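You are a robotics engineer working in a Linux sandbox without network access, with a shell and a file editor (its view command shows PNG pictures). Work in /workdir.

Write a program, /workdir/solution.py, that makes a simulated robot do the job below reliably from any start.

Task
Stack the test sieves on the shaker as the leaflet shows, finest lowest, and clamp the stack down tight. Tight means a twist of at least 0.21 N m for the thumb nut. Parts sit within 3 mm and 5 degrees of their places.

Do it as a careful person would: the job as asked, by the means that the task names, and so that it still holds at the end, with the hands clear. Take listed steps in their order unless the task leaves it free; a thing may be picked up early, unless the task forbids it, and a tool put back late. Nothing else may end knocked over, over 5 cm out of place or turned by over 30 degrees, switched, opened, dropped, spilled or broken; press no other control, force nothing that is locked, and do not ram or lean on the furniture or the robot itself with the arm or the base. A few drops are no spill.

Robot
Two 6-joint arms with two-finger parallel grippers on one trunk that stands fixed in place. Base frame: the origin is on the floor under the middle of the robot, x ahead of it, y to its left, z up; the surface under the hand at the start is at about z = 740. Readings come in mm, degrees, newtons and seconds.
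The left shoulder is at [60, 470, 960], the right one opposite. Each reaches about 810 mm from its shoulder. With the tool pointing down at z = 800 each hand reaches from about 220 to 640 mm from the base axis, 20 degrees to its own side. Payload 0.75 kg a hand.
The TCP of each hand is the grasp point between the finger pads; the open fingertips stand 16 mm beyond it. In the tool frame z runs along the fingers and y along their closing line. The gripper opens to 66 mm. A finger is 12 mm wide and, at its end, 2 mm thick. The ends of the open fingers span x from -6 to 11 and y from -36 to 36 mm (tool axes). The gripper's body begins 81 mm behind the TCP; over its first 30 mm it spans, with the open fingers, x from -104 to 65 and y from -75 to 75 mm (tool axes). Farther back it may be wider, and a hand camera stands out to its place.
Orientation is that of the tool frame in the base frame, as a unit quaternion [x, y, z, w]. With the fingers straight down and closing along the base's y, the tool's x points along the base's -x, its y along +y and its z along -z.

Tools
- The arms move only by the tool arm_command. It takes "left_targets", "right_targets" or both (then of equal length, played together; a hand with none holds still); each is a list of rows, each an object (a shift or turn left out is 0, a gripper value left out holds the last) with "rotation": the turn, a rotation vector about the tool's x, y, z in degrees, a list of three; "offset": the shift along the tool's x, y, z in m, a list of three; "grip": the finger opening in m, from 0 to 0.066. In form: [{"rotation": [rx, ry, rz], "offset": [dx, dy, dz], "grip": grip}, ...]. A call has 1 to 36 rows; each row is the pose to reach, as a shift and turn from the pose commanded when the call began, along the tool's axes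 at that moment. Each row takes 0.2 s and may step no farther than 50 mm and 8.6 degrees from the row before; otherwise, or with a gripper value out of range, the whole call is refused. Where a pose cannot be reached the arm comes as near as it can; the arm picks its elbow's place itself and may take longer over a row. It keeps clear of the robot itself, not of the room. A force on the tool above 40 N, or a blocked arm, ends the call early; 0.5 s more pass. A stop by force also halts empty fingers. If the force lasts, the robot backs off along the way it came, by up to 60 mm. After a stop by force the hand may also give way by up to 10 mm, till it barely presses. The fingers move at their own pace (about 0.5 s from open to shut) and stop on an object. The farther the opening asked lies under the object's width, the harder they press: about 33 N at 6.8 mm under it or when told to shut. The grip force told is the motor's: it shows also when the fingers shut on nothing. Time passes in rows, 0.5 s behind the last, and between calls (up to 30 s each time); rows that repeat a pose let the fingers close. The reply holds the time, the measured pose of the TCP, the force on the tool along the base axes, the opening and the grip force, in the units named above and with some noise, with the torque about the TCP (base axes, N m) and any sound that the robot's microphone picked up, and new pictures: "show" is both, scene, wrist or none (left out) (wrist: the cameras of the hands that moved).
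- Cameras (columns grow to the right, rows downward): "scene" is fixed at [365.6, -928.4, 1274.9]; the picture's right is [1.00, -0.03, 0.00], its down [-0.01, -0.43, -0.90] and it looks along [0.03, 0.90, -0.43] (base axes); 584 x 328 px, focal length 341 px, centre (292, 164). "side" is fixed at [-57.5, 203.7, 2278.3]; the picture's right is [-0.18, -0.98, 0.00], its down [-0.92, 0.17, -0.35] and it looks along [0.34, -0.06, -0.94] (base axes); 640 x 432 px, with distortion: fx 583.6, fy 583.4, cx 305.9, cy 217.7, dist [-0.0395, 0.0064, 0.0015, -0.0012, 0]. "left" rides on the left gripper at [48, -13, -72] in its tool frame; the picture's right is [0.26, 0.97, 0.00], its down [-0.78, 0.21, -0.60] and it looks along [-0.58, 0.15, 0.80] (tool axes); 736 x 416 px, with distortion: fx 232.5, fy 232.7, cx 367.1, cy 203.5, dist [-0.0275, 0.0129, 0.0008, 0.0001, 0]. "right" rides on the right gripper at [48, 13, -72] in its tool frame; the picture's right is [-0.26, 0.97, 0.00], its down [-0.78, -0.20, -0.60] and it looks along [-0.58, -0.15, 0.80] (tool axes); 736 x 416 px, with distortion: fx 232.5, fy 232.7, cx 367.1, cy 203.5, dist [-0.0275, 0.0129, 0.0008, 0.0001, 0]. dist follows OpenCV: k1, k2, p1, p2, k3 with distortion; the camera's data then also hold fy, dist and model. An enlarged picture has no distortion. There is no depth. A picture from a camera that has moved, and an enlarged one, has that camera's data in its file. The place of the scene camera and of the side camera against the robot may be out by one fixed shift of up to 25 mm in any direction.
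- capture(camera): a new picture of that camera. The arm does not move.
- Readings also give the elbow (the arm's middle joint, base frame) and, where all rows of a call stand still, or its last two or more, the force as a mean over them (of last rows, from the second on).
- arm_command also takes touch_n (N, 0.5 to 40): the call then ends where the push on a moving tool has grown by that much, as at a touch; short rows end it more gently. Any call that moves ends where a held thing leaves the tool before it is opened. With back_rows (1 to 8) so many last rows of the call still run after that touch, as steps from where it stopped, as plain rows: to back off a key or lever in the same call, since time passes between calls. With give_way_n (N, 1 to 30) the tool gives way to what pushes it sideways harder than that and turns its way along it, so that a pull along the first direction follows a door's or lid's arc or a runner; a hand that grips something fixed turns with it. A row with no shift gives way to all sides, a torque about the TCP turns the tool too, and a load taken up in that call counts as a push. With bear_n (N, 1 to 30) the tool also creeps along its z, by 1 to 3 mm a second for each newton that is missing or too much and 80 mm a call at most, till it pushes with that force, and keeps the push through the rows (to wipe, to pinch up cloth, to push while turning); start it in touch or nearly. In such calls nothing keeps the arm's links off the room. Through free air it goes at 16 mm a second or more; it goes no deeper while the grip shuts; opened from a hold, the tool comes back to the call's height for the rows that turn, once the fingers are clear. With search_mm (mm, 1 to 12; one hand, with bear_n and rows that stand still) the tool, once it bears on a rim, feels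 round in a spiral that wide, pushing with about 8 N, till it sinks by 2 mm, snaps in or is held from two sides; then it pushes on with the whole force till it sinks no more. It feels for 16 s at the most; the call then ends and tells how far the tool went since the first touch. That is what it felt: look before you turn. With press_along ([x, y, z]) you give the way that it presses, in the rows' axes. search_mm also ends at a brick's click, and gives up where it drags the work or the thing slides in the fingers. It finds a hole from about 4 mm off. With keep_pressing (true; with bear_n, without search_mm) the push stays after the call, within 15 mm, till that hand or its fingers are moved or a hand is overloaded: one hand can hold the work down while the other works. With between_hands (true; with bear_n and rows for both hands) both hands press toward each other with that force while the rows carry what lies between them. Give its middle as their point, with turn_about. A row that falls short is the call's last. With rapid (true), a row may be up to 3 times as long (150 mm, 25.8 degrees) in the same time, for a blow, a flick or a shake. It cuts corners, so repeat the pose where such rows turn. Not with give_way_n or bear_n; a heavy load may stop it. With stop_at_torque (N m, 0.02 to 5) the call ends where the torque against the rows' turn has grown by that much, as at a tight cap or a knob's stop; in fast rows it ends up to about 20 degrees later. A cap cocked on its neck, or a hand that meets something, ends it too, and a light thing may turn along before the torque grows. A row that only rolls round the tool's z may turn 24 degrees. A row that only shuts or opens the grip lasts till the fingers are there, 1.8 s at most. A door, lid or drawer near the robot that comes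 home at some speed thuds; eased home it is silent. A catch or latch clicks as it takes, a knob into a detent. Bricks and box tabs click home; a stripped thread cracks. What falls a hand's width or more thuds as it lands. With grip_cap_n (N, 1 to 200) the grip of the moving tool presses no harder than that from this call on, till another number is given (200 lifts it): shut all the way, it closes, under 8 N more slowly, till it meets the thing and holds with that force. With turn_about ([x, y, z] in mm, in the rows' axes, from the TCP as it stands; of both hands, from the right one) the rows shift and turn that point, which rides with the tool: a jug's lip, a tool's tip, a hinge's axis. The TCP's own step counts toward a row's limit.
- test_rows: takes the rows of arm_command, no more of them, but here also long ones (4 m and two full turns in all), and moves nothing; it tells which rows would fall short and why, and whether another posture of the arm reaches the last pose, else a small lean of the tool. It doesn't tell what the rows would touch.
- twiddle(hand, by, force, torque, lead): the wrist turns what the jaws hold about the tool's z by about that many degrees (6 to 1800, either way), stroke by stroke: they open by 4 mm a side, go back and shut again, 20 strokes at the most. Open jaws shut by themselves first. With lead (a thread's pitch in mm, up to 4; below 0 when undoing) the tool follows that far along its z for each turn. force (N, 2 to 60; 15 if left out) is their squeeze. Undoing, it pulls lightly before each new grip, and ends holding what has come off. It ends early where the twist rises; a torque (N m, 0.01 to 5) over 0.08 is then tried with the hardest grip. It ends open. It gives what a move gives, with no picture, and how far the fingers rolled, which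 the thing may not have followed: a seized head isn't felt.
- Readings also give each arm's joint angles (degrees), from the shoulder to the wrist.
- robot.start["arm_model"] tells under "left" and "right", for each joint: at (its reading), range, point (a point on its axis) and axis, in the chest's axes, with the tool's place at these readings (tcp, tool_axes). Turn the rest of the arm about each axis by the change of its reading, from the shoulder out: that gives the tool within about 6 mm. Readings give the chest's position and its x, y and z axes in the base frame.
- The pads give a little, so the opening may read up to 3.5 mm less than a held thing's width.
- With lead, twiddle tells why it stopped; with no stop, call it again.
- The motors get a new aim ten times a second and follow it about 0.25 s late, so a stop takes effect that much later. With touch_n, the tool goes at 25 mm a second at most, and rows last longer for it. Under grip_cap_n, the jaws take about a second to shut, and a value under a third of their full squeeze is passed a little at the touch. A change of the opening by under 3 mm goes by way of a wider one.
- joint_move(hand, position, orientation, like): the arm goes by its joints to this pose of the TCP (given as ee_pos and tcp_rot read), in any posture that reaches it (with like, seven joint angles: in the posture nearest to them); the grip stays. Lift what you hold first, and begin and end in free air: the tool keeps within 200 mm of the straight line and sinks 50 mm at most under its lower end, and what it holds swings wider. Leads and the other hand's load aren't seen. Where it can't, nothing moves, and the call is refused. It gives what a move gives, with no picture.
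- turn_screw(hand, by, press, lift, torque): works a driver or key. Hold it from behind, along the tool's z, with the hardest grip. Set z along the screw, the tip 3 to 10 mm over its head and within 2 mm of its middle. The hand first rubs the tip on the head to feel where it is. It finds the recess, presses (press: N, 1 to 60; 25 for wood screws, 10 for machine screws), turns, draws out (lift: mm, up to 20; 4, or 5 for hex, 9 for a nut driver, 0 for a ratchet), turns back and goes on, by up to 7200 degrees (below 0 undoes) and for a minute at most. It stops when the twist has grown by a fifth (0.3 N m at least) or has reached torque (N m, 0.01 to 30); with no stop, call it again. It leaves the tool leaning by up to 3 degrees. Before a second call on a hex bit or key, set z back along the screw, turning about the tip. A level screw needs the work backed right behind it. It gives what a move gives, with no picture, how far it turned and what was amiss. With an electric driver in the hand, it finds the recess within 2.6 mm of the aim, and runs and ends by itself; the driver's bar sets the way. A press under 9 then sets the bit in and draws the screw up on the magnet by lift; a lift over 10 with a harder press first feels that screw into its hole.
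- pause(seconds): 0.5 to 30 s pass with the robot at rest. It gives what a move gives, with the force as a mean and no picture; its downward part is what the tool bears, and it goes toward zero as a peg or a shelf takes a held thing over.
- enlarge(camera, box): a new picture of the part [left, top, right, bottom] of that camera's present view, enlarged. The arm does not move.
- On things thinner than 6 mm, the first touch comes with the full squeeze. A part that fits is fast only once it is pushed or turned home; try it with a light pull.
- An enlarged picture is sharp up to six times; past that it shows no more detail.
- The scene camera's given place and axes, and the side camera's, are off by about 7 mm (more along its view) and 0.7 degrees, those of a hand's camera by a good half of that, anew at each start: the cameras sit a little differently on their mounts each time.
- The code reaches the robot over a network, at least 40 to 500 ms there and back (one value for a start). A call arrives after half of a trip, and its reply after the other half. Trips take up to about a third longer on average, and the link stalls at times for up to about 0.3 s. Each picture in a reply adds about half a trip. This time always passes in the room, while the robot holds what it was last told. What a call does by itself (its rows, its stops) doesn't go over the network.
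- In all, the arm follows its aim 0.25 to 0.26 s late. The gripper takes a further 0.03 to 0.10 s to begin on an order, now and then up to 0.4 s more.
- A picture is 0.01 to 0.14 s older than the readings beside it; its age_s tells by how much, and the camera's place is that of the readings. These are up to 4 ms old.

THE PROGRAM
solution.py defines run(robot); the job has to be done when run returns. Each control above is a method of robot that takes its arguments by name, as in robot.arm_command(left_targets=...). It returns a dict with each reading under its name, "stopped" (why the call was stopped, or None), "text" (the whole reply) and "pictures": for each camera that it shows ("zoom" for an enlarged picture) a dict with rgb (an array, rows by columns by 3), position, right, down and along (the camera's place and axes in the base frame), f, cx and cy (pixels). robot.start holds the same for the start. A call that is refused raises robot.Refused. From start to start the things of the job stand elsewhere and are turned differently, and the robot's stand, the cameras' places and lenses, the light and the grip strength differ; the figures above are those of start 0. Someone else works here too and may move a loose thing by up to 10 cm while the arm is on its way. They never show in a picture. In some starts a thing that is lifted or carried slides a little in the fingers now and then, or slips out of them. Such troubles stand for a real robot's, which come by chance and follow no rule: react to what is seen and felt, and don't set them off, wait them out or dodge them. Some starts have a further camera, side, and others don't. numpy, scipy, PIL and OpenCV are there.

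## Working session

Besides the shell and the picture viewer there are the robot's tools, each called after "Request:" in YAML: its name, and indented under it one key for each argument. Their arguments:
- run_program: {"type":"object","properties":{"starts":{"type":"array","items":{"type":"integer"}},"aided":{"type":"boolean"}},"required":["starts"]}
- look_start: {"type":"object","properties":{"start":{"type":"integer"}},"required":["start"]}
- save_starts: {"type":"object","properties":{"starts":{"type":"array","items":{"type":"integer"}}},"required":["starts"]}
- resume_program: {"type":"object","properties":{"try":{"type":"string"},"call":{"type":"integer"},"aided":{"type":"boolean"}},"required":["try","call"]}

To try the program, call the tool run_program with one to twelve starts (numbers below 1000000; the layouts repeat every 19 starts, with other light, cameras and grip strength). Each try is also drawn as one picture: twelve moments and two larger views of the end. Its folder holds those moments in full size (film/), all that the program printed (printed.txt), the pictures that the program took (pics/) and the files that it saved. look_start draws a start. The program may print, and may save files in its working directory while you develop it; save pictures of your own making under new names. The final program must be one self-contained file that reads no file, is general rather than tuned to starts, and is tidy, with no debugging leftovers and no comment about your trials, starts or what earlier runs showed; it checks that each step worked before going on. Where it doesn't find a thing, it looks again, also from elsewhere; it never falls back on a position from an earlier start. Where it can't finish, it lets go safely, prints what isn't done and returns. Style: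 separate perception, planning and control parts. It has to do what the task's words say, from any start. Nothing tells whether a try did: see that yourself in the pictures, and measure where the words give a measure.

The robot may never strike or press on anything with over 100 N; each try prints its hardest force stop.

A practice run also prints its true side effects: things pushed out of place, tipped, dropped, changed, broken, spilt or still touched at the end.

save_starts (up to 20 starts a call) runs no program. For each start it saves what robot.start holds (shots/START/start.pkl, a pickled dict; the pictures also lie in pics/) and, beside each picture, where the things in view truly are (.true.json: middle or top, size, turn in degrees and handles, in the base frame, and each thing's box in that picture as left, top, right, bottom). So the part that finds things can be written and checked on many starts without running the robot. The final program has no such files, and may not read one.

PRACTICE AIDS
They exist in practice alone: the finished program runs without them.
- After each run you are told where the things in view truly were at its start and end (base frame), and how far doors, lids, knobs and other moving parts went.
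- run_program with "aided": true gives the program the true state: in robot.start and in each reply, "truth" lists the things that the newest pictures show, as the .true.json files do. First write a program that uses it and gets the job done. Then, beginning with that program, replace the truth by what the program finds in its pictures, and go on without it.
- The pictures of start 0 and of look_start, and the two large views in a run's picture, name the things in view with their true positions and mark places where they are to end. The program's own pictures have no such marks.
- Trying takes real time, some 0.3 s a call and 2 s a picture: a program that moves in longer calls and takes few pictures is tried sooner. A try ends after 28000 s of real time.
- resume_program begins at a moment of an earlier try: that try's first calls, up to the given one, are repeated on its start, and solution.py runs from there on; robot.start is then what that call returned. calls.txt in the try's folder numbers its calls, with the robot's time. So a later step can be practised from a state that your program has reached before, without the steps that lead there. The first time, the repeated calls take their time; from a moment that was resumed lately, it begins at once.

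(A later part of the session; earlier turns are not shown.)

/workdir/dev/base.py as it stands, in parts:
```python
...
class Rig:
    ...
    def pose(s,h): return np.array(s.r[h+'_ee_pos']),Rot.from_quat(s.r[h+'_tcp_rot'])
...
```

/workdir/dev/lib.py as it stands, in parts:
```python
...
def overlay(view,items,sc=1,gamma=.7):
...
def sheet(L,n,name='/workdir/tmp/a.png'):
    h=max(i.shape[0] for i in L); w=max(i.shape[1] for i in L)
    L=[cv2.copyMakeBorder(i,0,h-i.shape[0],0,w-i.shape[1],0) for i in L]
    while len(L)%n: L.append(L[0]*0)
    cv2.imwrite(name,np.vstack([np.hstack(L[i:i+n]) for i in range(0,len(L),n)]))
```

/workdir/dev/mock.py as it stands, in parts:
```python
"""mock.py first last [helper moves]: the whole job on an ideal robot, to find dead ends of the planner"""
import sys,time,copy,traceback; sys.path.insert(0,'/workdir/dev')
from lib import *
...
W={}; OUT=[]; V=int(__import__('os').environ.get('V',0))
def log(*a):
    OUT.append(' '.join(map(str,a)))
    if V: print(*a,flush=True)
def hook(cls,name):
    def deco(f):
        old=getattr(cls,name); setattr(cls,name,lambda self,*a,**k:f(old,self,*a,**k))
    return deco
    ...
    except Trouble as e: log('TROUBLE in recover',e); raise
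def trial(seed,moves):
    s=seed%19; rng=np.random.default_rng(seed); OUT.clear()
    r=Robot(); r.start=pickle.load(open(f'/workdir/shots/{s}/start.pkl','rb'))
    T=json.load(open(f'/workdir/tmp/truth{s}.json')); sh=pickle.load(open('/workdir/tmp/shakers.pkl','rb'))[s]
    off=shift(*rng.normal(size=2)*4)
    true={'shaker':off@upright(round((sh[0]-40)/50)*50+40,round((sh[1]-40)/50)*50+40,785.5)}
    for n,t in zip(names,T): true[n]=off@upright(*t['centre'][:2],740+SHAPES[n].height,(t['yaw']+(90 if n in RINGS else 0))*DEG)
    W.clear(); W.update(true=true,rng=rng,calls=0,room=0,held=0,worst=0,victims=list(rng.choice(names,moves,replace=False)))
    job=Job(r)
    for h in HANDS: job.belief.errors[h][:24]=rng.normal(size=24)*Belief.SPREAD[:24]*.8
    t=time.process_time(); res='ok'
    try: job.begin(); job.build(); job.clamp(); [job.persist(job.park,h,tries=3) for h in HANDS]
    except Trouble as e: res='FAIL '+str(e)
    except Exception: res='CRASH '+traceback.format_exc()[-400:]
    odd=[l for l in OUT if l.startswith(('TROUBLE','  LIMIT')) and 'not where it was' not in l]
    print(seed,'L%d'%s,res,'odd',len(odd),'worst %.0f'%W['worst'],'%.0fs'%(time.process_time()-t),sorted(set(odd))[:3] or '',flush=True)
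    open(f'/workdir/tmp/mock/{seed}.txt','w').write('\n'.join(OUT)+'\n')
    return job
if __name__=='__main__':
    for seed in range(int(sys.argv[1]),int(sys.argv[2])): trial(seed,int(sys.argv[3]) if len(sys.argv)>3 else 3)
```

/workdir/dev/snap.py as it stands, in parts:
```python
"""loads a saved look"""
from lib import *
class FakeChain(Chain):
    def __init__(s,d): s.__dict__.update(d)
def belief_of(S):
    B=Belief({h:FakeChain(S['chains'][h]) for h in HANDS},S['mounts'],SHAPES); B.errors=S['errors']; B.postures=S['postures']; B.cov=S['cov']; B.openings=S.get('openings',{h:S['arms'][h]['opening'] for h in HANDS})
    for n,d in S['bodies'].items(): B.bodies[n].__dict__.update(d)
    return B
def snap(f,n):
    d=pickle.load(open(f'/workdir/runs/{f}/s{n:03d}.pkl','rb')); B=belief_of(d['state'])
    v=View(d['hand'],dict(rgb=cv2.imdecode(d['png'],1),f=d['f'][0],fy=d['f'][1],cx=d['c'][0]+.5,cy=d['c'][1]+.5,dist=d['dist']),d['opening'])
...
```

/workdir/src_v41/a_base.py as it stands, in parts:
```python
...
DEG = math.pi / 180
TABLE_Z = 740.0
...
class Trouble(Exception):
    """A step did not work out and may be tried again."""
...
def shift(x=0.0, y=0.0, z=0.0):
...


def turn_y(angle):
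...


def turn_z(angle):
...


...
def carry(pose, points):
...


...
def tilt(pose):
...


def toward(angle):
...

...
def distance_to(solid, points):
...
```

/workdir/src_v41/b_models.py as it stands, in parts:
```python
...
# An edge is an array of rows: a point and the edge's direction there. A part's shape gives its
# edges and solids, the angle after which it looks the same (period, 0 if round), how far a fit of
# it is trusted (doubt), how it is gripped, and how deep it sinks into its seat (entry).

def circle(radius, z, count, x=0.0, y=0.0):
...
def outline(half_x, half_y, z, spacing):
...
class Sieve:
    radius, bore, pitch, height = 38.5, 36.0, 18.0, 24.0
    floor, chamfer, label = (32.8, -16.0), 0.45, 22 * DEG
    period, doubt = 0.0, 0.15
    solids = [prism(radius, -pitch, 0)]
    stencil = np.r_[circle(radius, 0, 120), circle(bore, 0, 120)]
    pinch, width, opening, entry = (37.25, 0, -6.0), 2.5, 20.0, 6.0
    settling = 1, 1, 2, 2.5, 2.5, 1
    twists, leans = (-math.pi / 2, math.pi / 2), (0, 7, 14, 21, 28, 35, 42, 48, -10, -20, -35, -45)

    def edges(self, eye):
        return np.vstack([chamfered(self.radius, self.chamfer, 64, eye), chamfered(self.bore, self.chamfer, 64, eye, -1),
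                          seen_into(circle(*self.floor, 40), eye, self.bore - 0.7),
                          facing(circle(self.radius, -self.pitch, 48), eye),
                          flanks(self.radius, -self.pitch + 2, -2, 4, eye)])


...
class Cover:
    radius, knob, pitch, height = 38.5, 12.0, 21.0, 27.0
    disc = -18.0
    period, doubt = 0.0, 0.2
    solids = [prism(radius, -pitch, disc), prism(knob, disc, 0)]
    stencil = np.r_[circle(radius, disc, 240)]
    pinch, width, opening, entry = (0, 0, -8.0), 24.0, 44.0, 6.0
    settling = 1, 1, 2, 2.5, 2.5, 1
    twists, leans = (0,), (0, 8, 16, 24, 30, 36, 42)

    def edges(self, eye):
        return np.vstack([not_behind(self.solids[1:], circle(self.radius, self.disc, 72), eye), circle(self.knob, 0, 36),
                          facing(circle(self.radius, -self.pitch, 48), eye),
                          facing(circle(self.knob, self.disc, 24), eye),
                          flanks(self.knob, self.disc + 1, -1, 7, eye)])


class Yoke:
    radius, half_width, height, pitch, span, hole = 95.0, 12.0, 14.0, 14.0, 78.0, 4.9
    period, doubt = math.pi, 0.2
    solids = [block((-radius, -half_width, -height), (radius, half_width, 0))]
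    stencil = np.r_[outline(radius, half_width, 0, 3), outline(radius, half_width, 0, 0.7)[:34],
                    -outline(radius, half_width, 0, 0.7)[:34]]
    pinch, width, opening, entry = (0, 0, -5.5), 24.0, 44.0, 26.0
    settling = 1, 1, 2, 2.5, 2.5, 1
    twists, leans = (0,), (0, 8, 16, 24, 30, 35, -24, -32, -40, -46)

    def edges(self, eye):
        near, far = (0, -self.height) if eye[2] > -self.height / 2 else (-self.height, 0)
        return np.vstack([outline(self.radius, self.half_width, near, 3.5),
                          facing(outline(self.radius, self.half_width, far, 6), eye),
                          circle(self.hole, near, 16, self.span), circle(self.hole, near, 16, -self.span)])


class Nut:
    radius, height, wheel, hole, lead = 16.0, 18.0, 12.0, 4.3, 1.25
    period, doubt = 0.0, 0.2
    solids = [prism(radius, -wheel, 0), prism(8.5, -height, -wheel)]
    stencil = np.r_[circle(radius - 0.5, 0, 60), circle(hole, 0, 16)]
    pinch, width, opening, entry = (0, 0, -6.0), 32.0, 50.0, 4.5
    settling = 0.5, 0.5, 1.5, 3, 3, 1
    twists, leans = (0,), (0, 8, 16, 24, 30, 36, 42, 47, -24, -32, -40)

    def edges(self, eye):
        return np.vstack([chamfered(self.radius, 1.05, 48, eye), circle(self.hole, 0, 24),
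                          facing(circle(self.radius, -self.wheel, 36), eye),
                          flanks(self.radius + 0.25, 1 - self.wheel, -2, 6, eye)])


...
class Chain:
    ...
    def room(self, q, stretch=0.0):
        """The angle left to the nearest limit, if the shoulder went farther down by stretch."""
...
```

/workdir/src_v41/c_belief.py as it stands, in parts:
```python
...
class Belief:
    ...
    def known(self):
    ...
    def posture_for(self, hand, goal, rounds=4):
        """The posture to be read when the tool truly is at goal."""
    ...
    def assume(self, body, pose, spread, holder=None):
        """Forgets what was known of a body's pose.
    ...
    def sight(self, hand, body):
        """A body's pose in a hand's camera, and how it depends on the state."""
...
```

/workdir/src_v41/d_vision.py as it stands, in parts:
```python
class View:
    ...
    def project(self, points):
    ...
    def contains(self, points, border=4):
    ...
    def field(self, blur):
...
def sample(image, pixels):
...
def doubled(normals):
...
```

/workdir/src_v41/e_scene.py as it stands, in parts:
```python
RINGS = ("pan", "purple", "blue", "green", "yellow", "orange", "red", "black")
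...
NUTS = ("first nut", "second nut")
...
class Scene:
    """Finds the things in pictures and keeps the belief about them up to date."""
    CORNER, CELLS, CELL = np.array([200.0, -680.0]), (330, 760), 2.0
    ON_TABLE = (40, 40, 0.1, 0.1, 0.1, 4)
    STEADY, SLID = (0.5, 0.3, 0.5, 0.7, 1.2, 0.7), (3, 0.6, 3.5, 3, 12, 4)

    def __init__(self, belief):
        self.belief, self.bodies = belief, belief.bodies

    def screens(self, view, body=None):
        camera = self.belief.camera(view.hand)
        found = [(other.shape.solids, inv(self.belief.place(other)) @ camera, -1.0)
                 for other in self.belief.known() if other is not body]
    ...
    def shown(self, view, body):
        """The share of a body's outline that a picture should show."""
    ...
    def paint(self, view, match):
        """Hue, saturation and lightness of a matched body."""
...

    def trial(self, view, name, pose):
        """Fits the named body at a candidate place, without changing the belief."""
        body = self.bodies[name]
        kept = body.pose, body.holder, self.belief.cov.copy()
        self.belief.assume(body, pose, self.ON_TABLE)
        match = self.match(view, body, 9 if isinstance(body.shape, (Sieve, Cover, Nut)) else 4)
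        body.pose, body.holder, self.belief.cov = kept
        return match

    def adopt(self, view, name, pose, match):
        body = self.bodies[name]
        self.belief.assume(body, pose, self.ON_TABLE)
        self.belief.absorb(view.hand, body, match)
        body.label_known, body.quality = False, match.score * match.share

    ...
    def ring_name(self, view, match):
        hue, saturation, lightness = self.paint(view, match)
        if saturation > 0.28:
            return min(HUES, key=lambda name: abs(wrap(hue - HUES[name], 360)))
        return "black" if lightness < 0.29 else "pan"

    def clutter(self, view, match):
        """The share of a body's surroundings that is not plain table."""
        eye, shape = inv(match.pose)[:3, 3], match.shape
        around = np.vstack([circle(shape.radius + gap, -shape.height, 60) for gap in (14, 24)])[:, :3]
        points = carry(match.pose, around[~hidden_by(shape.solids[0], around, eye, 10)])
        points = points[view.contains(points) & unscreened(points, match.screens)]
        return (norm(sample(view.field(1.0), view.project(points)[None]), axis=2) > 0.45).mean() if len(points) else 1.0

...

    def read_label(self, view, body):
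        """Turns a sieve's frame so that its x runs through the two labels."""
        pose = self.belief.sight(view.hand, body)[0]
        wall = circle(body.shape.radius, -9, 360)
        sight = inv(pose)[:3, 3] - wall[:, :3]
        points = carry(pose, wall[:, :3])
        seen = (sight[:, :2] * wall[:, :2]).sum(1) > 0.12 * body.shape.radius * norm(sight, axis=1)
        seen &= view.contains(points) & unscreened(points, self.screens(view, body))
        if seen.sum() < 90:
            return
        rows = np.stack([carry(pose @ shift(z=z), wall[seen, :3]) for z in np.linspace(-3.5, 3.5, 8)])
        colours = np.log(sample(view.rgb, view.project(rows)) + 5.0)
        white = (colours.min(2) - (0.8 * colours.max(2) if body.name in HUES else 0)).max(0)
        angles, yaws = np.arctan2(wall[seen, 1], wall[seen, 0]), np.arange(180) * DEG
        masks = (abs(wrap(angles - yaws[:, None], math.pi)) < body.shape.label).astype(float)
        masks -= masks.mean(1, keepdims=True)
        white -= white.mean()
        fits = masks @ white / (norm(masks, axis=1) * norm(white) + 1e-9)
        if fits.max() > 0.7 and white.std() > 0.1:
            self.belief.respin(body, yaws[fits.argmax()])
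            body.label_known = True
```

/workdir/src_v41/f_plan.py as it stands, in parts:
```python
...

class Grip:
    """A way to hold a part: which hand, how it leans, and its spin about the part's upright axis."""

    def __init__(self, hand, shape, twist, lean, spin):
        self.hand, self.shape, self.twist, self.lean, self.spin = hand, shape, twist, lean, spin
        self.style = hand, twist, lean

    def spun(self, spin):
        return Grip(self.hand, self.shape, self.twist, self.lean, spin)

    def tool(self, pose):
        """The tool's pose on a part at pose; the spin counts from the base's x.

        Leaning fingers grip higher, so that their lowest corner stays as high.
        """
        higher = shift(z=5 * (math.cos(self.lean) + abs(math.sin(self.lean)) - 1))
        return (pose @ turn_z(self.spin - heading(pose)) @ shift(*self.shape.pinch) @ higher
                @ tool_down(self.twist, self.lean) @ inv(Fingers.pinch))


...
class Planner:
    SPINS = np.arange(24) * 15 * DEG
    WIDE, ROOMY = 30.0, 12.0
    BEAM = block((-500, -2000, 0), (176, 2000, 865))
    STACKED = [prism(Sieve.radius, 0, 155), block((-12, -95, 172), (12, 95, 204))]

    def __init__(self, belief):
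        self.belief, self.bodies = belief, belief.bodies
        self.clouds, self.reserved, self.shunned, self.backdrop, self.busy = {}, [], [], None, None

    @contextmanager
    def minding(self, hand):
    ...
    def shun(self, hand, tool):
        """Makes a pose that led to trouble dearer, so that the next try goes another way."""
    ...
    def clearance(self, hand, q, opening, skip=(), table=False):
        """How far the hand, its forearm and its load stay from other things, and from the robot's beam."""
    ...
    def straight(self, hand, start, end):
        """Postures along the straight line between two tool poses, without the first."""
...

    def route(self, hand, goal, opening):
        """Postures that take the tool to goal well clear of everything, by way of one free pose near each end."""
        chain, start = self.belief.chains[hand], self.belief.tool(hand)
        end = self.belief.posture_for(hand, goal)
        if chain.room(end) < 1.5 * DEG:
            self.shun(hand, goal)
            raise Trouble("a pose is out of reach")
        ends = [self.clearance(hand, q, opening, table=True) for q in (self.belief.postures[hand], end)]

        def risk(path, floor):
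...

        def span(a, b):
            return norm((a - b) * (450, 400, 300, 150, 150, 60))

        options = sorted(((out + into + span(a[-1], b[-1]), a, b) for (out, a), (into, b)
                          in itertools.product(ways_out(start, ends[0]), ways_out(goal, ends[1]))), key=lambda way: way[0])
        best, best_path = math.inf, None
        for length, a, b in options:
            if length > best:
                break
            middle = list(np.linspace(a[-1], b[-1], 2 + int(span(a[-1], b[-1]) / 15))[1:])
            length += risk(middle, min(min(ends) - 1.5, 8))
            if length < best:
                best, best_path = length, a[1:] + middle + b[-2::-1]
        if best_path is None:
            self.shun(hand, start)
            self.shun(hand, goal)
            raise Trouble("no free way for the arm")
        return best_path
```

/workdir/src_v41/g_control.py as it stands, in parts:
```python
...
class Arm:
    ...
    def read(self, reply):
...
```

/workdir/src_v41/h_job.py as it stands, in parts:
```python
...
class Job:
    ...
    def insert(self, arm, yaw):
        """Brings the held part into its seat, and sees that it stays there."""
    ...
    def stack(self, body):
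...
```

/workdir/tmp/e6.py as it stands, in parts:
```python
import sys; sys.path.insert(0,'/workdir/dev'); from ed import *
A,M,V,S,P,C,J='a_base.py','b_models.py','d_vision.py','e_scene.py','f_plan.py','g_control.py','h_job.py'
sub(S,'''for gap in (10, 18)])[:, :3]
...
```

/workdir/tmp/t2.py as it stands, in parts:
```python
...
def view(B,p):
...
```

```bash
cd /workdir; pkill -f dev/mock.py; python - <<'E'
import sys; sys.path.insert(0,'/workdir/dev'); from ed import *
cut('f_plan.py','    def route(self, hand, goal, opening):',None,'''    def risk(self, hand, path, opening, floor, budget=math.inf):
        """What it costs to pass near things in these postures; infinite if nearer than floor, or beyond the joints' range."""
        chain, total = self.belief.chains[hand], 0.0
        least = min(1.5 * DEG, chain.room(self.belief.postures[hand]) - DEG)
        for q in path:
            gap = self.clearance(hand, q, opening, table=True) if chain.room(q) >= least else -math.inf
            total += max(0, 24 - gap) ** 2
            if gap < floor or total > budget:
                return math.inf
        return total

    def route(self, hand, goal, opening):
        """Postures that take the tool to goal well clear of everything, by way of one free pose near each end."""
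        chain, start = self.belief.chains[hand], self.belief.tool(hand)
        end = self.belief.posture_for(hand, goal)
        if chain.room(end) < 1.5 * DEG:
            self.shun(hand, goal)
            raise Trouble("a pose is out of reach")
        ends = [self.clearance(hand, q, opening, table=True) for q in (self.belief.postures[hand], end)]
        floor = min(min(ends) - 1.5, 8)

        def ways_out(pose, gap):
            inward = (chain.shoulder - pose[:3, 3]) * (1, 1, 0)
            inward /= norm(inward)
            high = max(0, 1045 - pose[2, 3])
            steps = [(0, 0, 40), (0, 0, 90), (-80, 0, 25), (-110, 0, 70), 50 * inward + (0, 0, 50), 130 * inward + (0, 0, 70),
                     40 * inward + (0, 0, high), 130 * inward + (0, 0, high), (-110, 0, high)]
            sidesteps = [100 * toward(angle) + (0, 0, 45) for angle in self.SPINS[::3]] if gap < self.WIDE else []
            found = [(0.0, [self.belief.posture_for(hand, pose)])]
            for step, detour in [(step, 0) for step in steps] + [(step, 250) for step in sidesteps]:
                path = found[0][1] + self.straight(hand, pose, shift(*step) @ pose)
                found.append((detour + norm(step) + self.risk(hand, path[1:], opening, min(gap - 1.5, 8)), path))
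            return [way for way in found if way[0] < math.inf]

        options = sorted(((out + into + span(a[-1], b[-1]), a, b) for (out, a), (into, b)
                          in itertools.product(ways_out(start, ends[0]), ways_out(goal, ends[1]))), key=lambda way: way[0])
        best, path = math.inf, None
        for length, a, b in options:
            if length > best:
                break
            middle = list(np.linspace(a[-1], b[-1], 2 + int(span(a[-1], b[-1]) / 15))[1:])
            length += self.risk(hand, middle, opening, floor, best - length)
            if length < best:
                best, path = length, a[1:] + middle + b[-2::-1]
        if path is None:
            self.shun(hand, start)
            self.shun(hand, goal)
            raise Trouble("no free way for the arm")
        load = next((body for body in self.belief.known() if body.holder == hand), None)
        return self.carriage(load, path, opening, floor) if load else path

    def hazard(self, load, tracks):
        """The length of tracks for a load's underside, counted more where it would fall far, or onto something."""
        ground = tracks.reshape(-1, 3) * (1, 1, 0) + (0, 0, TABLE_Z + 4)
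        aside = np.min([distance_to(solid, carry(inv(body.pose), ground)) for body in self.belief.known()
                        if not body.holder and not body.placed for solid in body.shape.solids] + [ground[:, 0] - self.FRONT], 0)
        over = np.clip((min(load.shape.radius, 40) + 12 - aside) / 16, 0, 1).reshape(tracks.shape[:2])
        weight = 1 + (tracks[..., 2] - TABLE_Z) * (0.006 + 0.06 * over)
        return (weight[:, 1:] * norm(np.diff(tracks, axis=1), axis=2)).sum(1)

    def carriage(self, load, plain, opening, floor):
        """A way to carry a load low and over bare table, if there is a safer one than the plain way."""
        hand, base = load.holder, carry(load.pose, np.array([0, 0, -load.shape.height]))
        first = self.belief.postures[hand]
        track = np.array([carry(self.belief.tool(hand, q), base) for q in [first] + plain])
        best, path = self.hazard(load, track[None])[0] + self.risk(hand, plain, opening, floor), plain
        tracks, shares = low_tracks(track[0], track[-1])
        tools = [self.belief.tool(hand, first + share * (plain[-1] - first)) for share in shares]
        hazards = self.hazard(load, tracks)
        for i in hazards.argsort():
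            if hazards[i] > best:
                break
            poses = [shift(*point - carry(tool, base)) @ tool for point, tool in zip(tracks[i], tools)]
            poses = [pose for before, pose in zip(poses, poses[1:]) if abs(pose - before).max() > 1e-6]
            for stride in (7, 1):
                cost = hazards[i] + self.risk(hand, (self.belief.posture_for(hand, pose, 1) for pose in poses[::-stride]),
                                              opening, floor, best - hazards[i])
                if cost > best:
                    break
            else:
                postures = [self.belief.posture_for(hand, pose) for pose in poses]
                if abs(np.diff(postures, axis=0)).max() < 25 * DEG:
                    best, path = cost, postures
        return path


''')
sub('f_plan.py','''class Grip:
''','''def span(a, b):
    """About how far the hand goes between two postures."""
    return norm((a - b) * (450, 400, 300, 150, 150, 60))


def low_tracks(start, end):
    """Tracks that curve low across the table and change height beside the higher end, and the share of a turn done along them."""
    if start[2] > end[2]:
        tracks, shares = low_tracks(end, start)
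        return tracks[:, ::-1], 1 - shares[::-1]
    feet = [end] + [end + reach * toward(side * DEG) for reach in (70, 125, 160) for side in range(60, 301, 20)]
    share, tracks = np.linspace(0, 1, 32)[:, None], []
    for foot, height, bulge in itertools.product(feet, (46, 70), (0, -50, 50, -100, 100, -170, 170)):
        a, b = (np.r_[point[:2], TABLE_Z + height] for point in (start, foot))
        across = np.cross((0, 0, 1), b - a) / (norm(b - a) + 1e-6)
        tracks.append(np.r_[np.linspace(start, a, 3)[:-1], a + share * (b - a) + bulge * np.sin(math.pi * share) * across,
                            np.linspace(b, foot, 9)[1:], np.linspace(foot, end, 11)[1:]])
    return np.array(tracks), np.clip((np.arange(len(tracks[0])) - 2) / 35, 0, 1)


class Grip:
''')
sub('f_plan.py','''    WIDE, ROOMY = 30.0, 12.0
''','''    WIDE, ROOMY, FRONT = 30.0, 12.0, 245.0
''')
E
cat >> dev/mock.py <<'E'
E
python - <<'E'
s=open('/workdir/dev/mock.py').read()
s=s.replace("def trial(seed,moves):",'''@hook(Planner,'carriage')
def _(old,self,load,plain,opening,floor):
    t=time.process_time(); path=old(self,load,plain,opening,floor); t=time.process_time()-t; hand=load.holder; out=[]
    for k,p in enumerate((plain,path)):
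        P=np.array([(self.belief.tool(hand,q)@load.pose) for q in [self.belief.postures[hand]]+list(p)]); T=P[:,:3,3]-(0,0,load.shape.height)
        d=norm(np.diff(T,axis=0),axis=1); loc=carry(inv(self.bodies['shaker'].pose),T)[1:]; r=min(load.shape.radius,40)
        over=(abs(loc[:,0])<72+r)&(abs(loc[:,1])<107+r)
        g=min(self.clearance(hand,q,opening,table=True) for q in p)
        out.append('len %3.0f over %3.0f fall %3.0f gap %2.0f tilt %2.0f'%(d.sum(),d[over].sum(),(d*over*(T[1:,2]-740)).sum()/(d[over].sum()+1e-9),g,max(map(tilt,P))/DEG))
        W.setdefault('haz',np.zeros((2,2)))[k]+=d.sum(),d[over].sum()
    log('   CARRY',load.name,*out,'PLAIN' if path is plain else '','%.1fs'%t); return path
def trial(seed,moves):''').replace("'worst %.0f'%W['worst'],","'worst %.0f'%W['worst'],W['haz'].round().ravel(),")
open('/workdir/dev/mock.py','w').write(s)
E
(V=1 python dev/mock.py 1 2 0 > tmp/m1.txt &  V=1 python dev/mock.py 9 10 0 > tmp/m2.txt; wait); cut -c1-170 tmp/m1.txt tmp/m2.txt
```

```text
MOVE pan [562.38 427.29] left twist -90 lean 0 spin 90 turn 90 cost 1.7 None
   CARRY pan len 930 over 435 fall 220 gap 10 tilt  0 len 564 over 225 fall  71 gap 10 tilt  0  2.1s
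MOVE purple [ 434.38 -155.71] right twist -90 lean 28 spin 222 turn -87 cost 3.1 None
   CARRY purple len 452 over 248 fall  99 gap  9 tilt 13 len 393 over 125 fall  90 gap  9 tilt 13  2.3s
MOVE blue [403.38 241.29] left twist -90 lean 0 spin 377 turn 163 cost 1.7 None
   CARRY blue len 500 over 169 fall 145 gap 11 tilt  1 len 482 over 112 fall 108 gap 11 tilt  1  1.6s
MOVE green [ 537.38 -294.71] right twist 90 lean -45 spin 79 turn 26 cost 5.4 None
   CARRY green len 774 over 303 fall 196 gap 20 tilt  1 len 546 over 255 fall 104 gap 14 tilt  4  1.8s
MOVE yellow [590.38 245.29] left twist -90 lean 7 spin 43 turn 92 cost 1.2 None
   CARRY yellow len 681 over 351 fall 242 gap 20 tilt  3 len 675 over 112 fall 144 gap 18 tilt  3  1.7s
MOVE orange [ 332.38 -300.71] right twist 90 lean -35 spin 303 turn 177 cost 3.8 None
   CARRY orange len 574 over 319 fall 189 gap 20 tilt 21 len 643 over 112 fall 162 gap 20 tilt 24  1.3s
MOVE red [420.38 385.29] left twist -90 lean -10 spin 66 turn 99 cost 1.2 None
   CARRY red len 675 over 306 fall 213 gap 20 tilt  7 len 689 over 112 fall 180 gap 20 tilt  7  0.9s
MOVE black [640.38 -99.71] right twist -90 lean 35 spin 505 turn 35 cost 4.8 None
   CARRY black len 540 over 259 fall 260 gap 11 tilt  1 len 834 over 112 fall 198 gap 11 tilt  1  1.2s
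MOVE cover [460.38 540.29] left twist 0 lean 16 spin 60 turn -105 cost 1.6 None
   CARRY cover len 823 over 211 fall 267 gap 20 tilt  2 len 879 over 112 fall 216 gap 20 tilt  3  0.8s
MOVE yoke [ 465.38 -487.71] right twist 0 lean 0 spin -19 turn 109 cost 4.0 [306.38 -92.71]
   CARRY yoke len 494 over   0 fall   0 gap 22 tilt  1 len 476 over   0 fall   0 gap 25 tilt  1  0.4s
MOVE yoke [306.32 -92.74] left twist 0 lean 30 spin 270 turn -0 cost 2.5 None
   CARRY yoke len 411 over 209 fall 258 gap 20 tilt  1 len 539 over 112 fall 263 gap 20 tilt  1  0.6s
MOVE first nut [373.38  -6.71] right twist 0 lean 24 spin 15 turn 30 cost 1.4 None
   CARRY first nut len 358 over 219 fall 247 gap 20 tilt  2 len 550 over  63 fall 264 gap 20 tilt  2  0.4s
MOVE second nut [349.38 110.29] left twist 0 lean 8 spin 315 turn 0 cost 0.4 None
   CARRY second nut len 379 over  98 fall 271 gap 20 tilt  1 len 596 over  64 fall 264 gap 20 tilt  1  0.8s
1 L1 ok odd 0 worst 5 [7591. 3127. 7866. 1516.] 62s 
MOVE pan [486.79 422.97] left twist -90 lean 0 spin 90 turn 90 cost 1.4 None
   CARRY pan len 649 over 296 fall 120 gap  8 tilt  1 len 453 over 203 fall  71 gap  8 tilt  1  1.2s
MOVE purple [408.79 -93.03] left twist 90 lean 28 spin 515 turn 100 cost 3.8 None
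   CARRY purple len 431 over 162 fall 102 gap 13 tilt 12 len 431 over 162 fall 102 gap 13 tilt 12 PLAIN 3.3s
SLIP purple
MOVE blue [330.79 219.97] left twist -90 lean 0 spin 83 turn 97 cost 1.3 None
   CARRY blue len 294 over 178 fall 113 gap 13 tilt  1 len 306 over 125 fall 108 gap 13 tilt  1  0.8s
MOVE green [ 509.79 -414.03] right twist -90 lean 42 spin 354 turn 141 cost 5.4 None
   CARRY green len 804 over 307 fall 164 gap 11 tilt 15 len 755 over 216 fall  99 gap 11 tilt 17  2.6s
MOVE yellow [516.79 300.97] left twist 90 lean 0 spin 319 turn -124 cost 0.9 None
   CARRY yellow len 634 over 297 fall 208 gap 20 tilt  1 len 555 over 125 fall 144 gap 20 tilt  1  1.0s
MOVE orange [ 626.79 -255.03] right twist 90 lean 0 spin 213 turn 117 cost 2.6 [301.79 -62.03]
   CARRY orange len 407 over   0 fall   0 gap 25 tilt  1 len 407 over   0 fall   0 gap 25 tilt  1 PLAIN 0.2s
MOVE orange [302.06 -61.86] left twist 90 lean 7 spin 495 turn 75 cost 1.0 None
   CARRY orange len 357 over 163 fall 171 gap 20 tilt  1 len 462 over 113 fall 162 gap 15 tilt  1  0.6s
MOVE red [355.79 406.97] left twist 90 lean 0 spin 284 turn -119 cost 0.9 None
   CARRY red len 566 over 315 fall 209 gap 19 tilt  2 len 602 over 113 fall 180 gap 20 tilt  2  0.7s
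MOVE black [593.79 -87.03] right twist 90 lean 21 spin 276 turn 84 cost 3.5 [301.79 -62.03]
   CARRY black len 366 over   0 fall   0 gap 25 tilt  4 len 357 over   0 fall   0 gap 25 tilt  4  0.4s
MOVE black [302.08 -61.82] left twist -90 lean 0 spin 480 turn 15 cost 1.0 None
   CARRY black len 381 over 153 fall 207 gap 20 tilt  0 len 466 over 112 fall 198 gap 15 tilt  0  0.8s
MOVE cover [531.79 568.97] left twist 0 lean 16 spin 0 turn -45 cost 1.3 None
   CARRY cover len 793 over 210 fall 264 gap 20 tilt  1 len 838 over 113 fall 216 gap 20 tilt  1  0.8s
MOVE yoke [ 336.79 -368.03] right twist 0 lean 0 spin 65 turn 25 cost 3.3 [ 301.79 -130.03]
   CARRY yoke len 289 over   0 fall   0 gap 22 tilt  0 len 286 over   0 fall   0 gap 25 tilt  0  0.4s
MOVE yoke [ 302.09 -129.9 ] left twist 0 lean 24 spin 270 turn 0 cost 1.7 None
   CARRY yoke len 464 over 219 fall 257 gap 20 tilt  1 len 620 over 113 fall 263 gap 12 tilt  1  0.8s
MOVE first nut [336.79  14.97] left twist 0 lean 30 spin 345 turn -30 cost 2.0 None
   CARRY first nut len 364 over 185 fall 259 gap 20 tilt  2 len 465 over  75 fall 264 gap 20 tilt  3  0.6s
MOVE second nut [307.79 134.97] left twist 0 lean 8 spin 315 turn 15 cost 0.3 None
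   CARRY second nut len 379 over 165 fall 266 gap 20 tilt  1 len 580 over  62 fall 263 gap 20 tilt  1  0.5s
9 L9 ok odd 0 worst 5 [7177. 2649. 7583. 1531.] 67s 
```

```bash
cd /workdir; python - <<'E'
import sys; sys.path.insert(0,'/workdir/dev')
from snap import *
L=[]
for f,n in [('042_start0',35),('042_start0',47),('042_start2',57),('042_start4',61),('042_start1',75),('042_start3',34),('042_start2',45),('042_start6',22)]:
    v,B,d=snap(f,n); L.append(cv2.resize(overlay(v,[]),(736,416)))
sheet(L,2)
E
```

```text
(no output)
```

View /workdir/tmp/a.png

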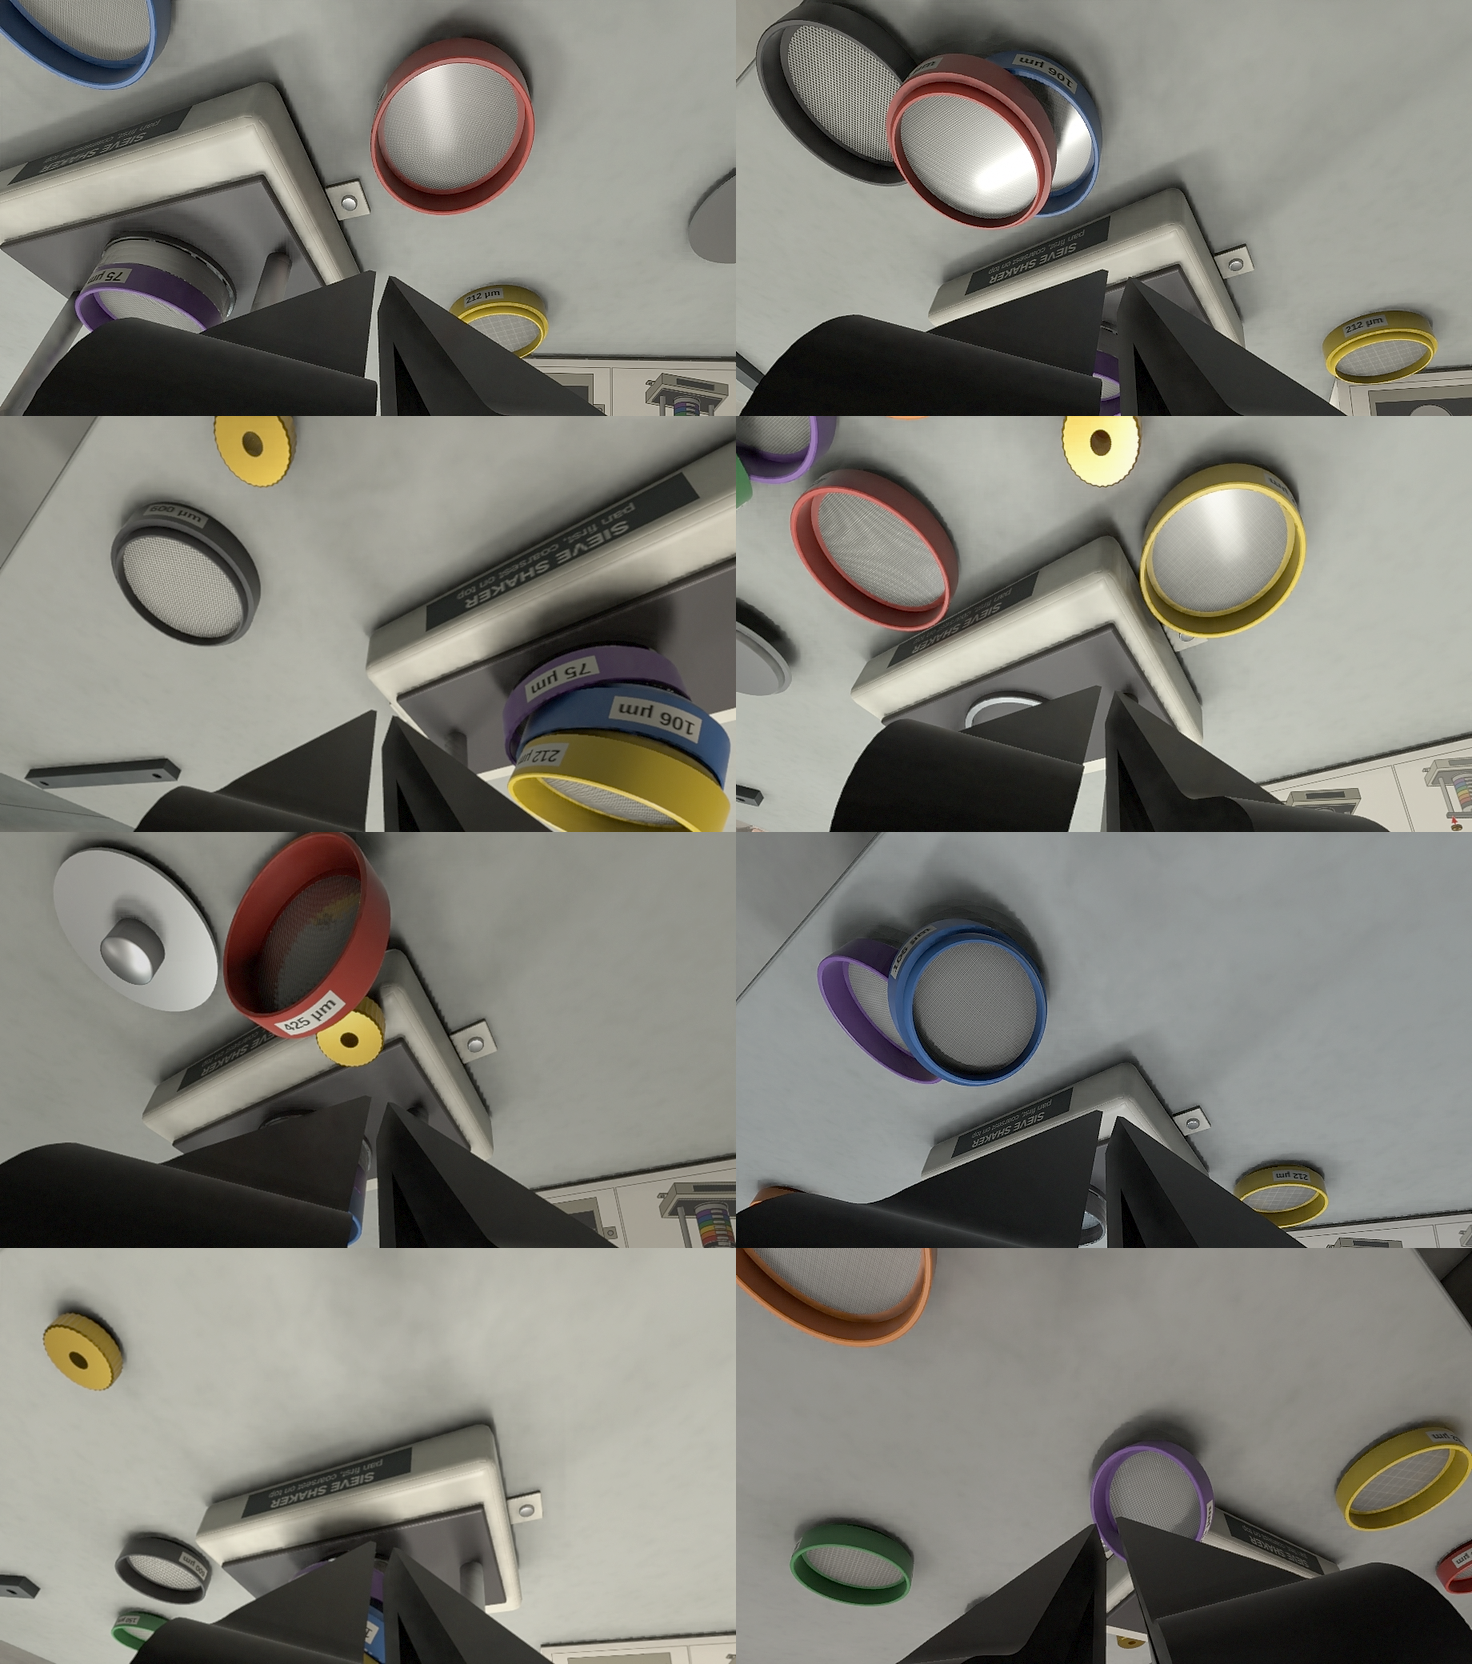

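```bash
cd /workdir; python - <<'E'
import sys; sys.path.insert(0,'/workdir/dev'); from ed import *
# models: hulls and pushes
sub('b_models.py','''# edges and solids, the angle after which it looks the same (period, 0 if round), how far a fit of
# it is trusted (doubt), how it is gripped, and how deep it sinks into its seat (entry).
''','''# edges, its solids and the points that it can rest on (hull), the angle after which it looks the
# same (period, 0 if round), how far a fit of it is trusted (doubt), how it is gripped, how deep it
# sinks into its seat (entry), and how far beyond the seat it is pushed to get how near (pushes).
''')
sub('b_models.py','''    pinch, width, opening, entry = (37.25, 0, -6.0), 2.5, 20.0, 6.0
    settling = 1, 1, 2, 2.5, 2.5, 1
''','''    hull = np.r_[circle(35.5, -height, 40), circle(radius, -pitch, 40), circle(radius, -9, 30), circle(radius, 0, 30),
                 circle(22, floor[1], 16), circle(9, floor[1], 6)][:, :3]
    pinch, width, opening, entry = (37.25, 0, -6.0), 2.5, 20.0, 6.0
    settling, pushes = (1, 1, 2, 2.5, 2.5, 1), ((1, 1.6), (1.5, 2.6))
''')
sub('b_models.py','''    pinch, width, opening, entry = (0, 0, -8.0), 24.0, 44.0, 6.0
    settling = 1, 1, 2, 2.5, 2.5, 1
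''','''    hull = np.r_[circle(35.5, -height, 40), circle(radius, disc, 40), circle(22, -height, 16), circle(9, -height, 6)][:, :3]
    pinch, width, opening, entry = (0, 0, -8.0), 24.0, 44.0, 6.0
    settling, pushes = Sieve.settling, Sieve.pushes
''')
sub('b_models.py','''    pinch, width, opening, entry = (0, 0, -5.5), 24.0, 44.0, 26.0
    settling = 1, 1, 2, 2.5, 2.5, 1
''','''    hull = outline(radius, half_width, -height, 6)[:, :3]
    pinch, width, opening, entry = (0, 0, -5.5), 24.0, 44.0, 26.0
    settling, pushes = Sieve.settling, ((-3, 6.5), (-3, 8))
''')
sub('b_models.py','''    pinch, width, opening, entry = (0, 0, -6.0), 32.0, 50.0, 4.5
    settling = 0.5, 0.5, 1.5, 3, 3, 1
''','''    hull = np.r_[circle(8, -height, 10), circle(radius, -wheel, 20), circle(radius, 0, 20)][:, :3]
    pinch, width, opening, entry = (0, 0, -6.0), 32.0, 50.0, 4.5
    settling, pushes = (0.5, 0.5, 1.5, 3, 3, 1), Sieve.pushes
''')
sub('e_scene.py','''    def trial(self, view, name, pose):
        """Fits the named body at a candidate place, without changing the belief."""
        body = self.bodies[name]
        kept = body.pose, body.holder, self.belief.cov.copy()
        self.belief.assume(body, pose, self.ON_TABLE)
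''','''    def trial(self, view, name, pose, spread=ON_TABLE):
        """Fits the named body at a candidate place, without changing the belief."""
        body = self.bodies[name]
        kept = body.pose, body.holder, self.belief.cov.copy()
        self.belief.assume(body, pose, spread)
''')
sub('e_scene.py','''    def adopt(self, view, name, pose, match):
        body = self.bodies[name]
        self.belief.assume(body, pose, self.ON_TABLE)
''','''    def adopt(self, view, name, pose, match, spread=ON_TABLE):
        body = self.bodies[name]
        self.belief.assume(body, pose, spread)
''')
sub('e_scene.py','''    ON_TABLE = (40, 40, 0.1, 0.1, 0.1, 4)
''','''    ON_TABLE, FALLEN = (40, 40, 0.1, 0.1, 0.1, 4), (5, 5, 5, 7, 7, 4)
''')
sub('e_scene.py','''    def read_label(self, view, body):
''','''    def relief(self, places):
        """The height of the table, or of what stands on it, at these places."""
        heights = np.full(len(places), TABLE_Z)
        for body in sorted((body for body in self.belief.known() if not body.holder), key=lambda body: body.pose[2, 3]):
            local = carry(inv(body.pose), np.c_[places, heights])[:, :2]
            for solid in body.shape.solids:
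                top = -solid[solid[:, 2].argmax(), 3]
                inside = distance_to(solid, np.c_[local, np.full(len(local), top - 0.1)]) < 0
                hollow = Sieve.floor[1] * (norm(local, axis=1) < Sieve.floor[0]) if body.name in RINGS else 0
                heights = np.where(inside, np.maximum(heights, body.pose[2, 3] + top + hollow), heights)
        return heights

    def rests(self, shape, centre, reach=170.0, step=4.0):
        """The poses in which a part can come to rest round a place: at each spot, those in which it lies lowest."""
        half = reach + shape.radius
        axis = np.arange(-half, half + 1, 2.0)
        grid = np.stack(np.meshgrid(axis, axis), -1)
        relief = self.relief(grid.reshape(-1, 2) + centre).reshape(grid.shape[:2]).astype(np.float32)
        spots = np.array(list(itertools.product(np.arange(-reach, reach + 1, step), repeat=2)))
        if shape.period:
            families = [[turn_z(yaw * DEG) @ turn_y(pitch * DEG) for pitch in range(-42, 43, 7)] for yaw in range(0, 180, 5)]
        else:
            families = [[turn_z(side) @ turn_y(pitch * DEG) @ turn_z(-side) for pitch in range(0, 71, 10)
                         for side in np.linspace(0, 2 * math.pi, 1 + round(32 * math.sin(pitch * DEG)), endpoint=False)]]
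        poses = []
        for family in families:
            attitudes = np.array([attitude @ shift(z=shape.height / 2) for attitude in family])
            hulls = [carry(attitude, shape.hull) for attitude in attitudes]
            heights = np.array([(sample(relief, (spots[:, None] + hull[:, :2] + half) / 2) - hull[:, 2]).max(1) for hull in hulls])
            which, where = np.nonzero(heights < heights.min(0) + 2.5)
            poses.append(attitudes[which])
            poses[-1][:, :3, 3] += np.c_[spots[where] + centre, heights[which, where]]
        return np.concatenate(poses)

    def find_fallen(self, view, body, rests):
        """Looks in a picture for a part that lies in about one of these poses."""
        marks = body.shape.stencil[::len(body.shape.stencil) // 36]
        marks = np.c_[np.r_[marks[:, :3], marks[:, :3] + marks[:, 3:]], np.ones(2 * len(marks))]
        camera = inv(self.belief.camera(view.hand))
        rests = rests[view.contains(carry(camera, rests[:, :3, 3]))]
        fits = np.zeros(len(rests))
        for i in range(0, len(rests), 5000):
            pixels, ahead = np.split(view.project((camera @ rests[i:i + 5000] @ marks.T).transpose(0, 2, 1)[..., :3]), 2, 1)
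            normals = (ahead - pixels).reshape(-1, 2)[:, ::-1] * (1, -1)
            normals = doubled(normals / (norm(normals, axis=1, keepdims=True) + 1e-9)).reshape(pixels.shape)
            fits[i:i + 5000] = (sample(view.field(2.5), pixels) * normals).sum(2).mean(1)
        found = []
        for _ in range(min(len(rests), 14)):
            pose = rests[fits.argmax()]
            fits[(norm(rests[:, :3, 3] - pose[:3, 3], axis=1) < 14) & (rests[:, :3, 2] @ pose[:3, 2] > 0.94)] = -np.inf
            match = self.trial(view, body.name, pose, self.FALLEN)
            if match.share > 0.45 and match.score > 0.5 and self.could_be(view, body, match):
                found.append((pose, match))
        if found:
            self.adopt(view, body.name, *max(found, key=lambda fit: fit[1].score * min(fit[1].share, 0.8)), self.FALLEN)
        return bool(found)

    def could_be(self, view, body, match):
        """Whether a match has this part's colour, and is not another part over again."""
        pose = self.belief.camera(view.hand) @ match.pose
        if any(norm(other.pose[:3, 3] - pose[:3, 3]) < 13 and (other.name in NUTS) == (body.name in NUTS)
               for other in self.belief.known() if other.name != "shaker" and not other.holder):
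            return False
        if body.name in NUTS:
            return self.brassy(view, match)
        return body.name not in RINGS or self.ring_name(view, match) == body.name

    def read_label(self, view, body):
''')
sub('e_scene.py','''            hue, saturation, lightness = self.paint(view, match)
            if not (25 < hue < 70 and saturation > 0.15 or lightness > 1.1 and match.score > 0.7):
                return None
''','''            if not self.brassy(view, match):
                return None
''')
sub('e_scene.py','''    def clutter(self, view, match):
''','''    def brassy(self, view, match):
        hue, saturation, lightness = self.paint(view, match)
        return 25 < hue < 70 and saturation > 0.15 or lightness > 1.1 and match.score > 0.7

    def clutter(self, view, match):
''')
E
cat > tmp/w3.py <<'E'
import sys; sys.path.insert(0,'/workdir/dev')
from snap import *
import time,re,ast
def test(f,name,looks,where=None,show=True,known={}):
    ims=[]; best=None
    for n in looks:
        v,B,d=snap(f,n); sc=Scene(B); sh=B.bodies['shaker']; b=B.bodies[name]; b.pose=b.holder=None; b.placed=False
        for k,p in known.items():
            if k!=name: B.assume(B.bodies[k],p,(1,1,1,1,1,1))
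        if sc.shown(v,sh)>.2: sc.track(v,sh,.8,.2)
        t=time.process_time(); R=sc.rests(b.shape,sh.pose[:2,3]+(-60,0) if where is None else np.array(where)); t1=time.process_time()
        T=[]; old=sc.trial
        def tr(*a): m=old(*a); T.append(m); return m
        sc.trial=tr
        ok=sc.find_fallen(v,b,R); t2=time.process_time()
        T=[m for m in T if m.share>.45]; T.sort(key=lambda m:-m.score)
        print('  ',f,n,name,len(R),'%.1f+%.1fs'%(t1-t,t2-t1),ok and '%s tilt %.0f q %.2f'%(carry(b.pose,np.array([0,0,-b.shape.height/2])).round(),tilt(b.pose)/DEG,b.quality),' | ',' '.join('%.2f'%m.score for m in T[:5]))
        if ok and (best is None or b.quality>best[0]): best=b.quality,b.pose
        it=[]
        if ok: p=B.sight(v.hand,b)[0]; it=[(carry(p,b.shape.edges(inv(p)[:3,3])[:,:3]),(0,255,0))]
        ims.append(cv2.resize(overlay(v,it),(490,277)))
    return ims,best
if __name__=='__main__':
    L=test('041_start104','yellow',[38,39,47])[0]+test('041_start111','cover',[98,99,106])[0]
    sheet(L,3)
E
python tmp/w3.py
```

```text
   041_start104 38 yellow 24234 3.4+1.2s False  |  0.72 0.41 0.38 0.35 0.35
   041_start104 39 yellow 24230 3.2+1.7s [485.  90. 874.] tilt 16 q 0.71  |  0.75 0.73 0.61 0.58 0.55
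   041_start104 47 yellow 23973 3.2+1.1s [480.  94. 881.] tilt 15 q 0.41  |  0.73 0.70 0.64 0.50 0.50
   041_start111 98 cover 35522 2.0+0.7s [492.  43. 946.] tilt 5 q 0.41  |  0.54 0.44 0.43 0.28
   041_start111 99 cover 35522 2.2+1.4s [396. 134. 772.] tilt 45 q 0.68  |  0.72 0.69 0.68 0.66 0.61
   041_start111 106 cover 35497 2.2+1.6s [489. 158. 785.] tilt 67 q 0.49  |  0.60 0.60 0.59 0.59 0.57
```

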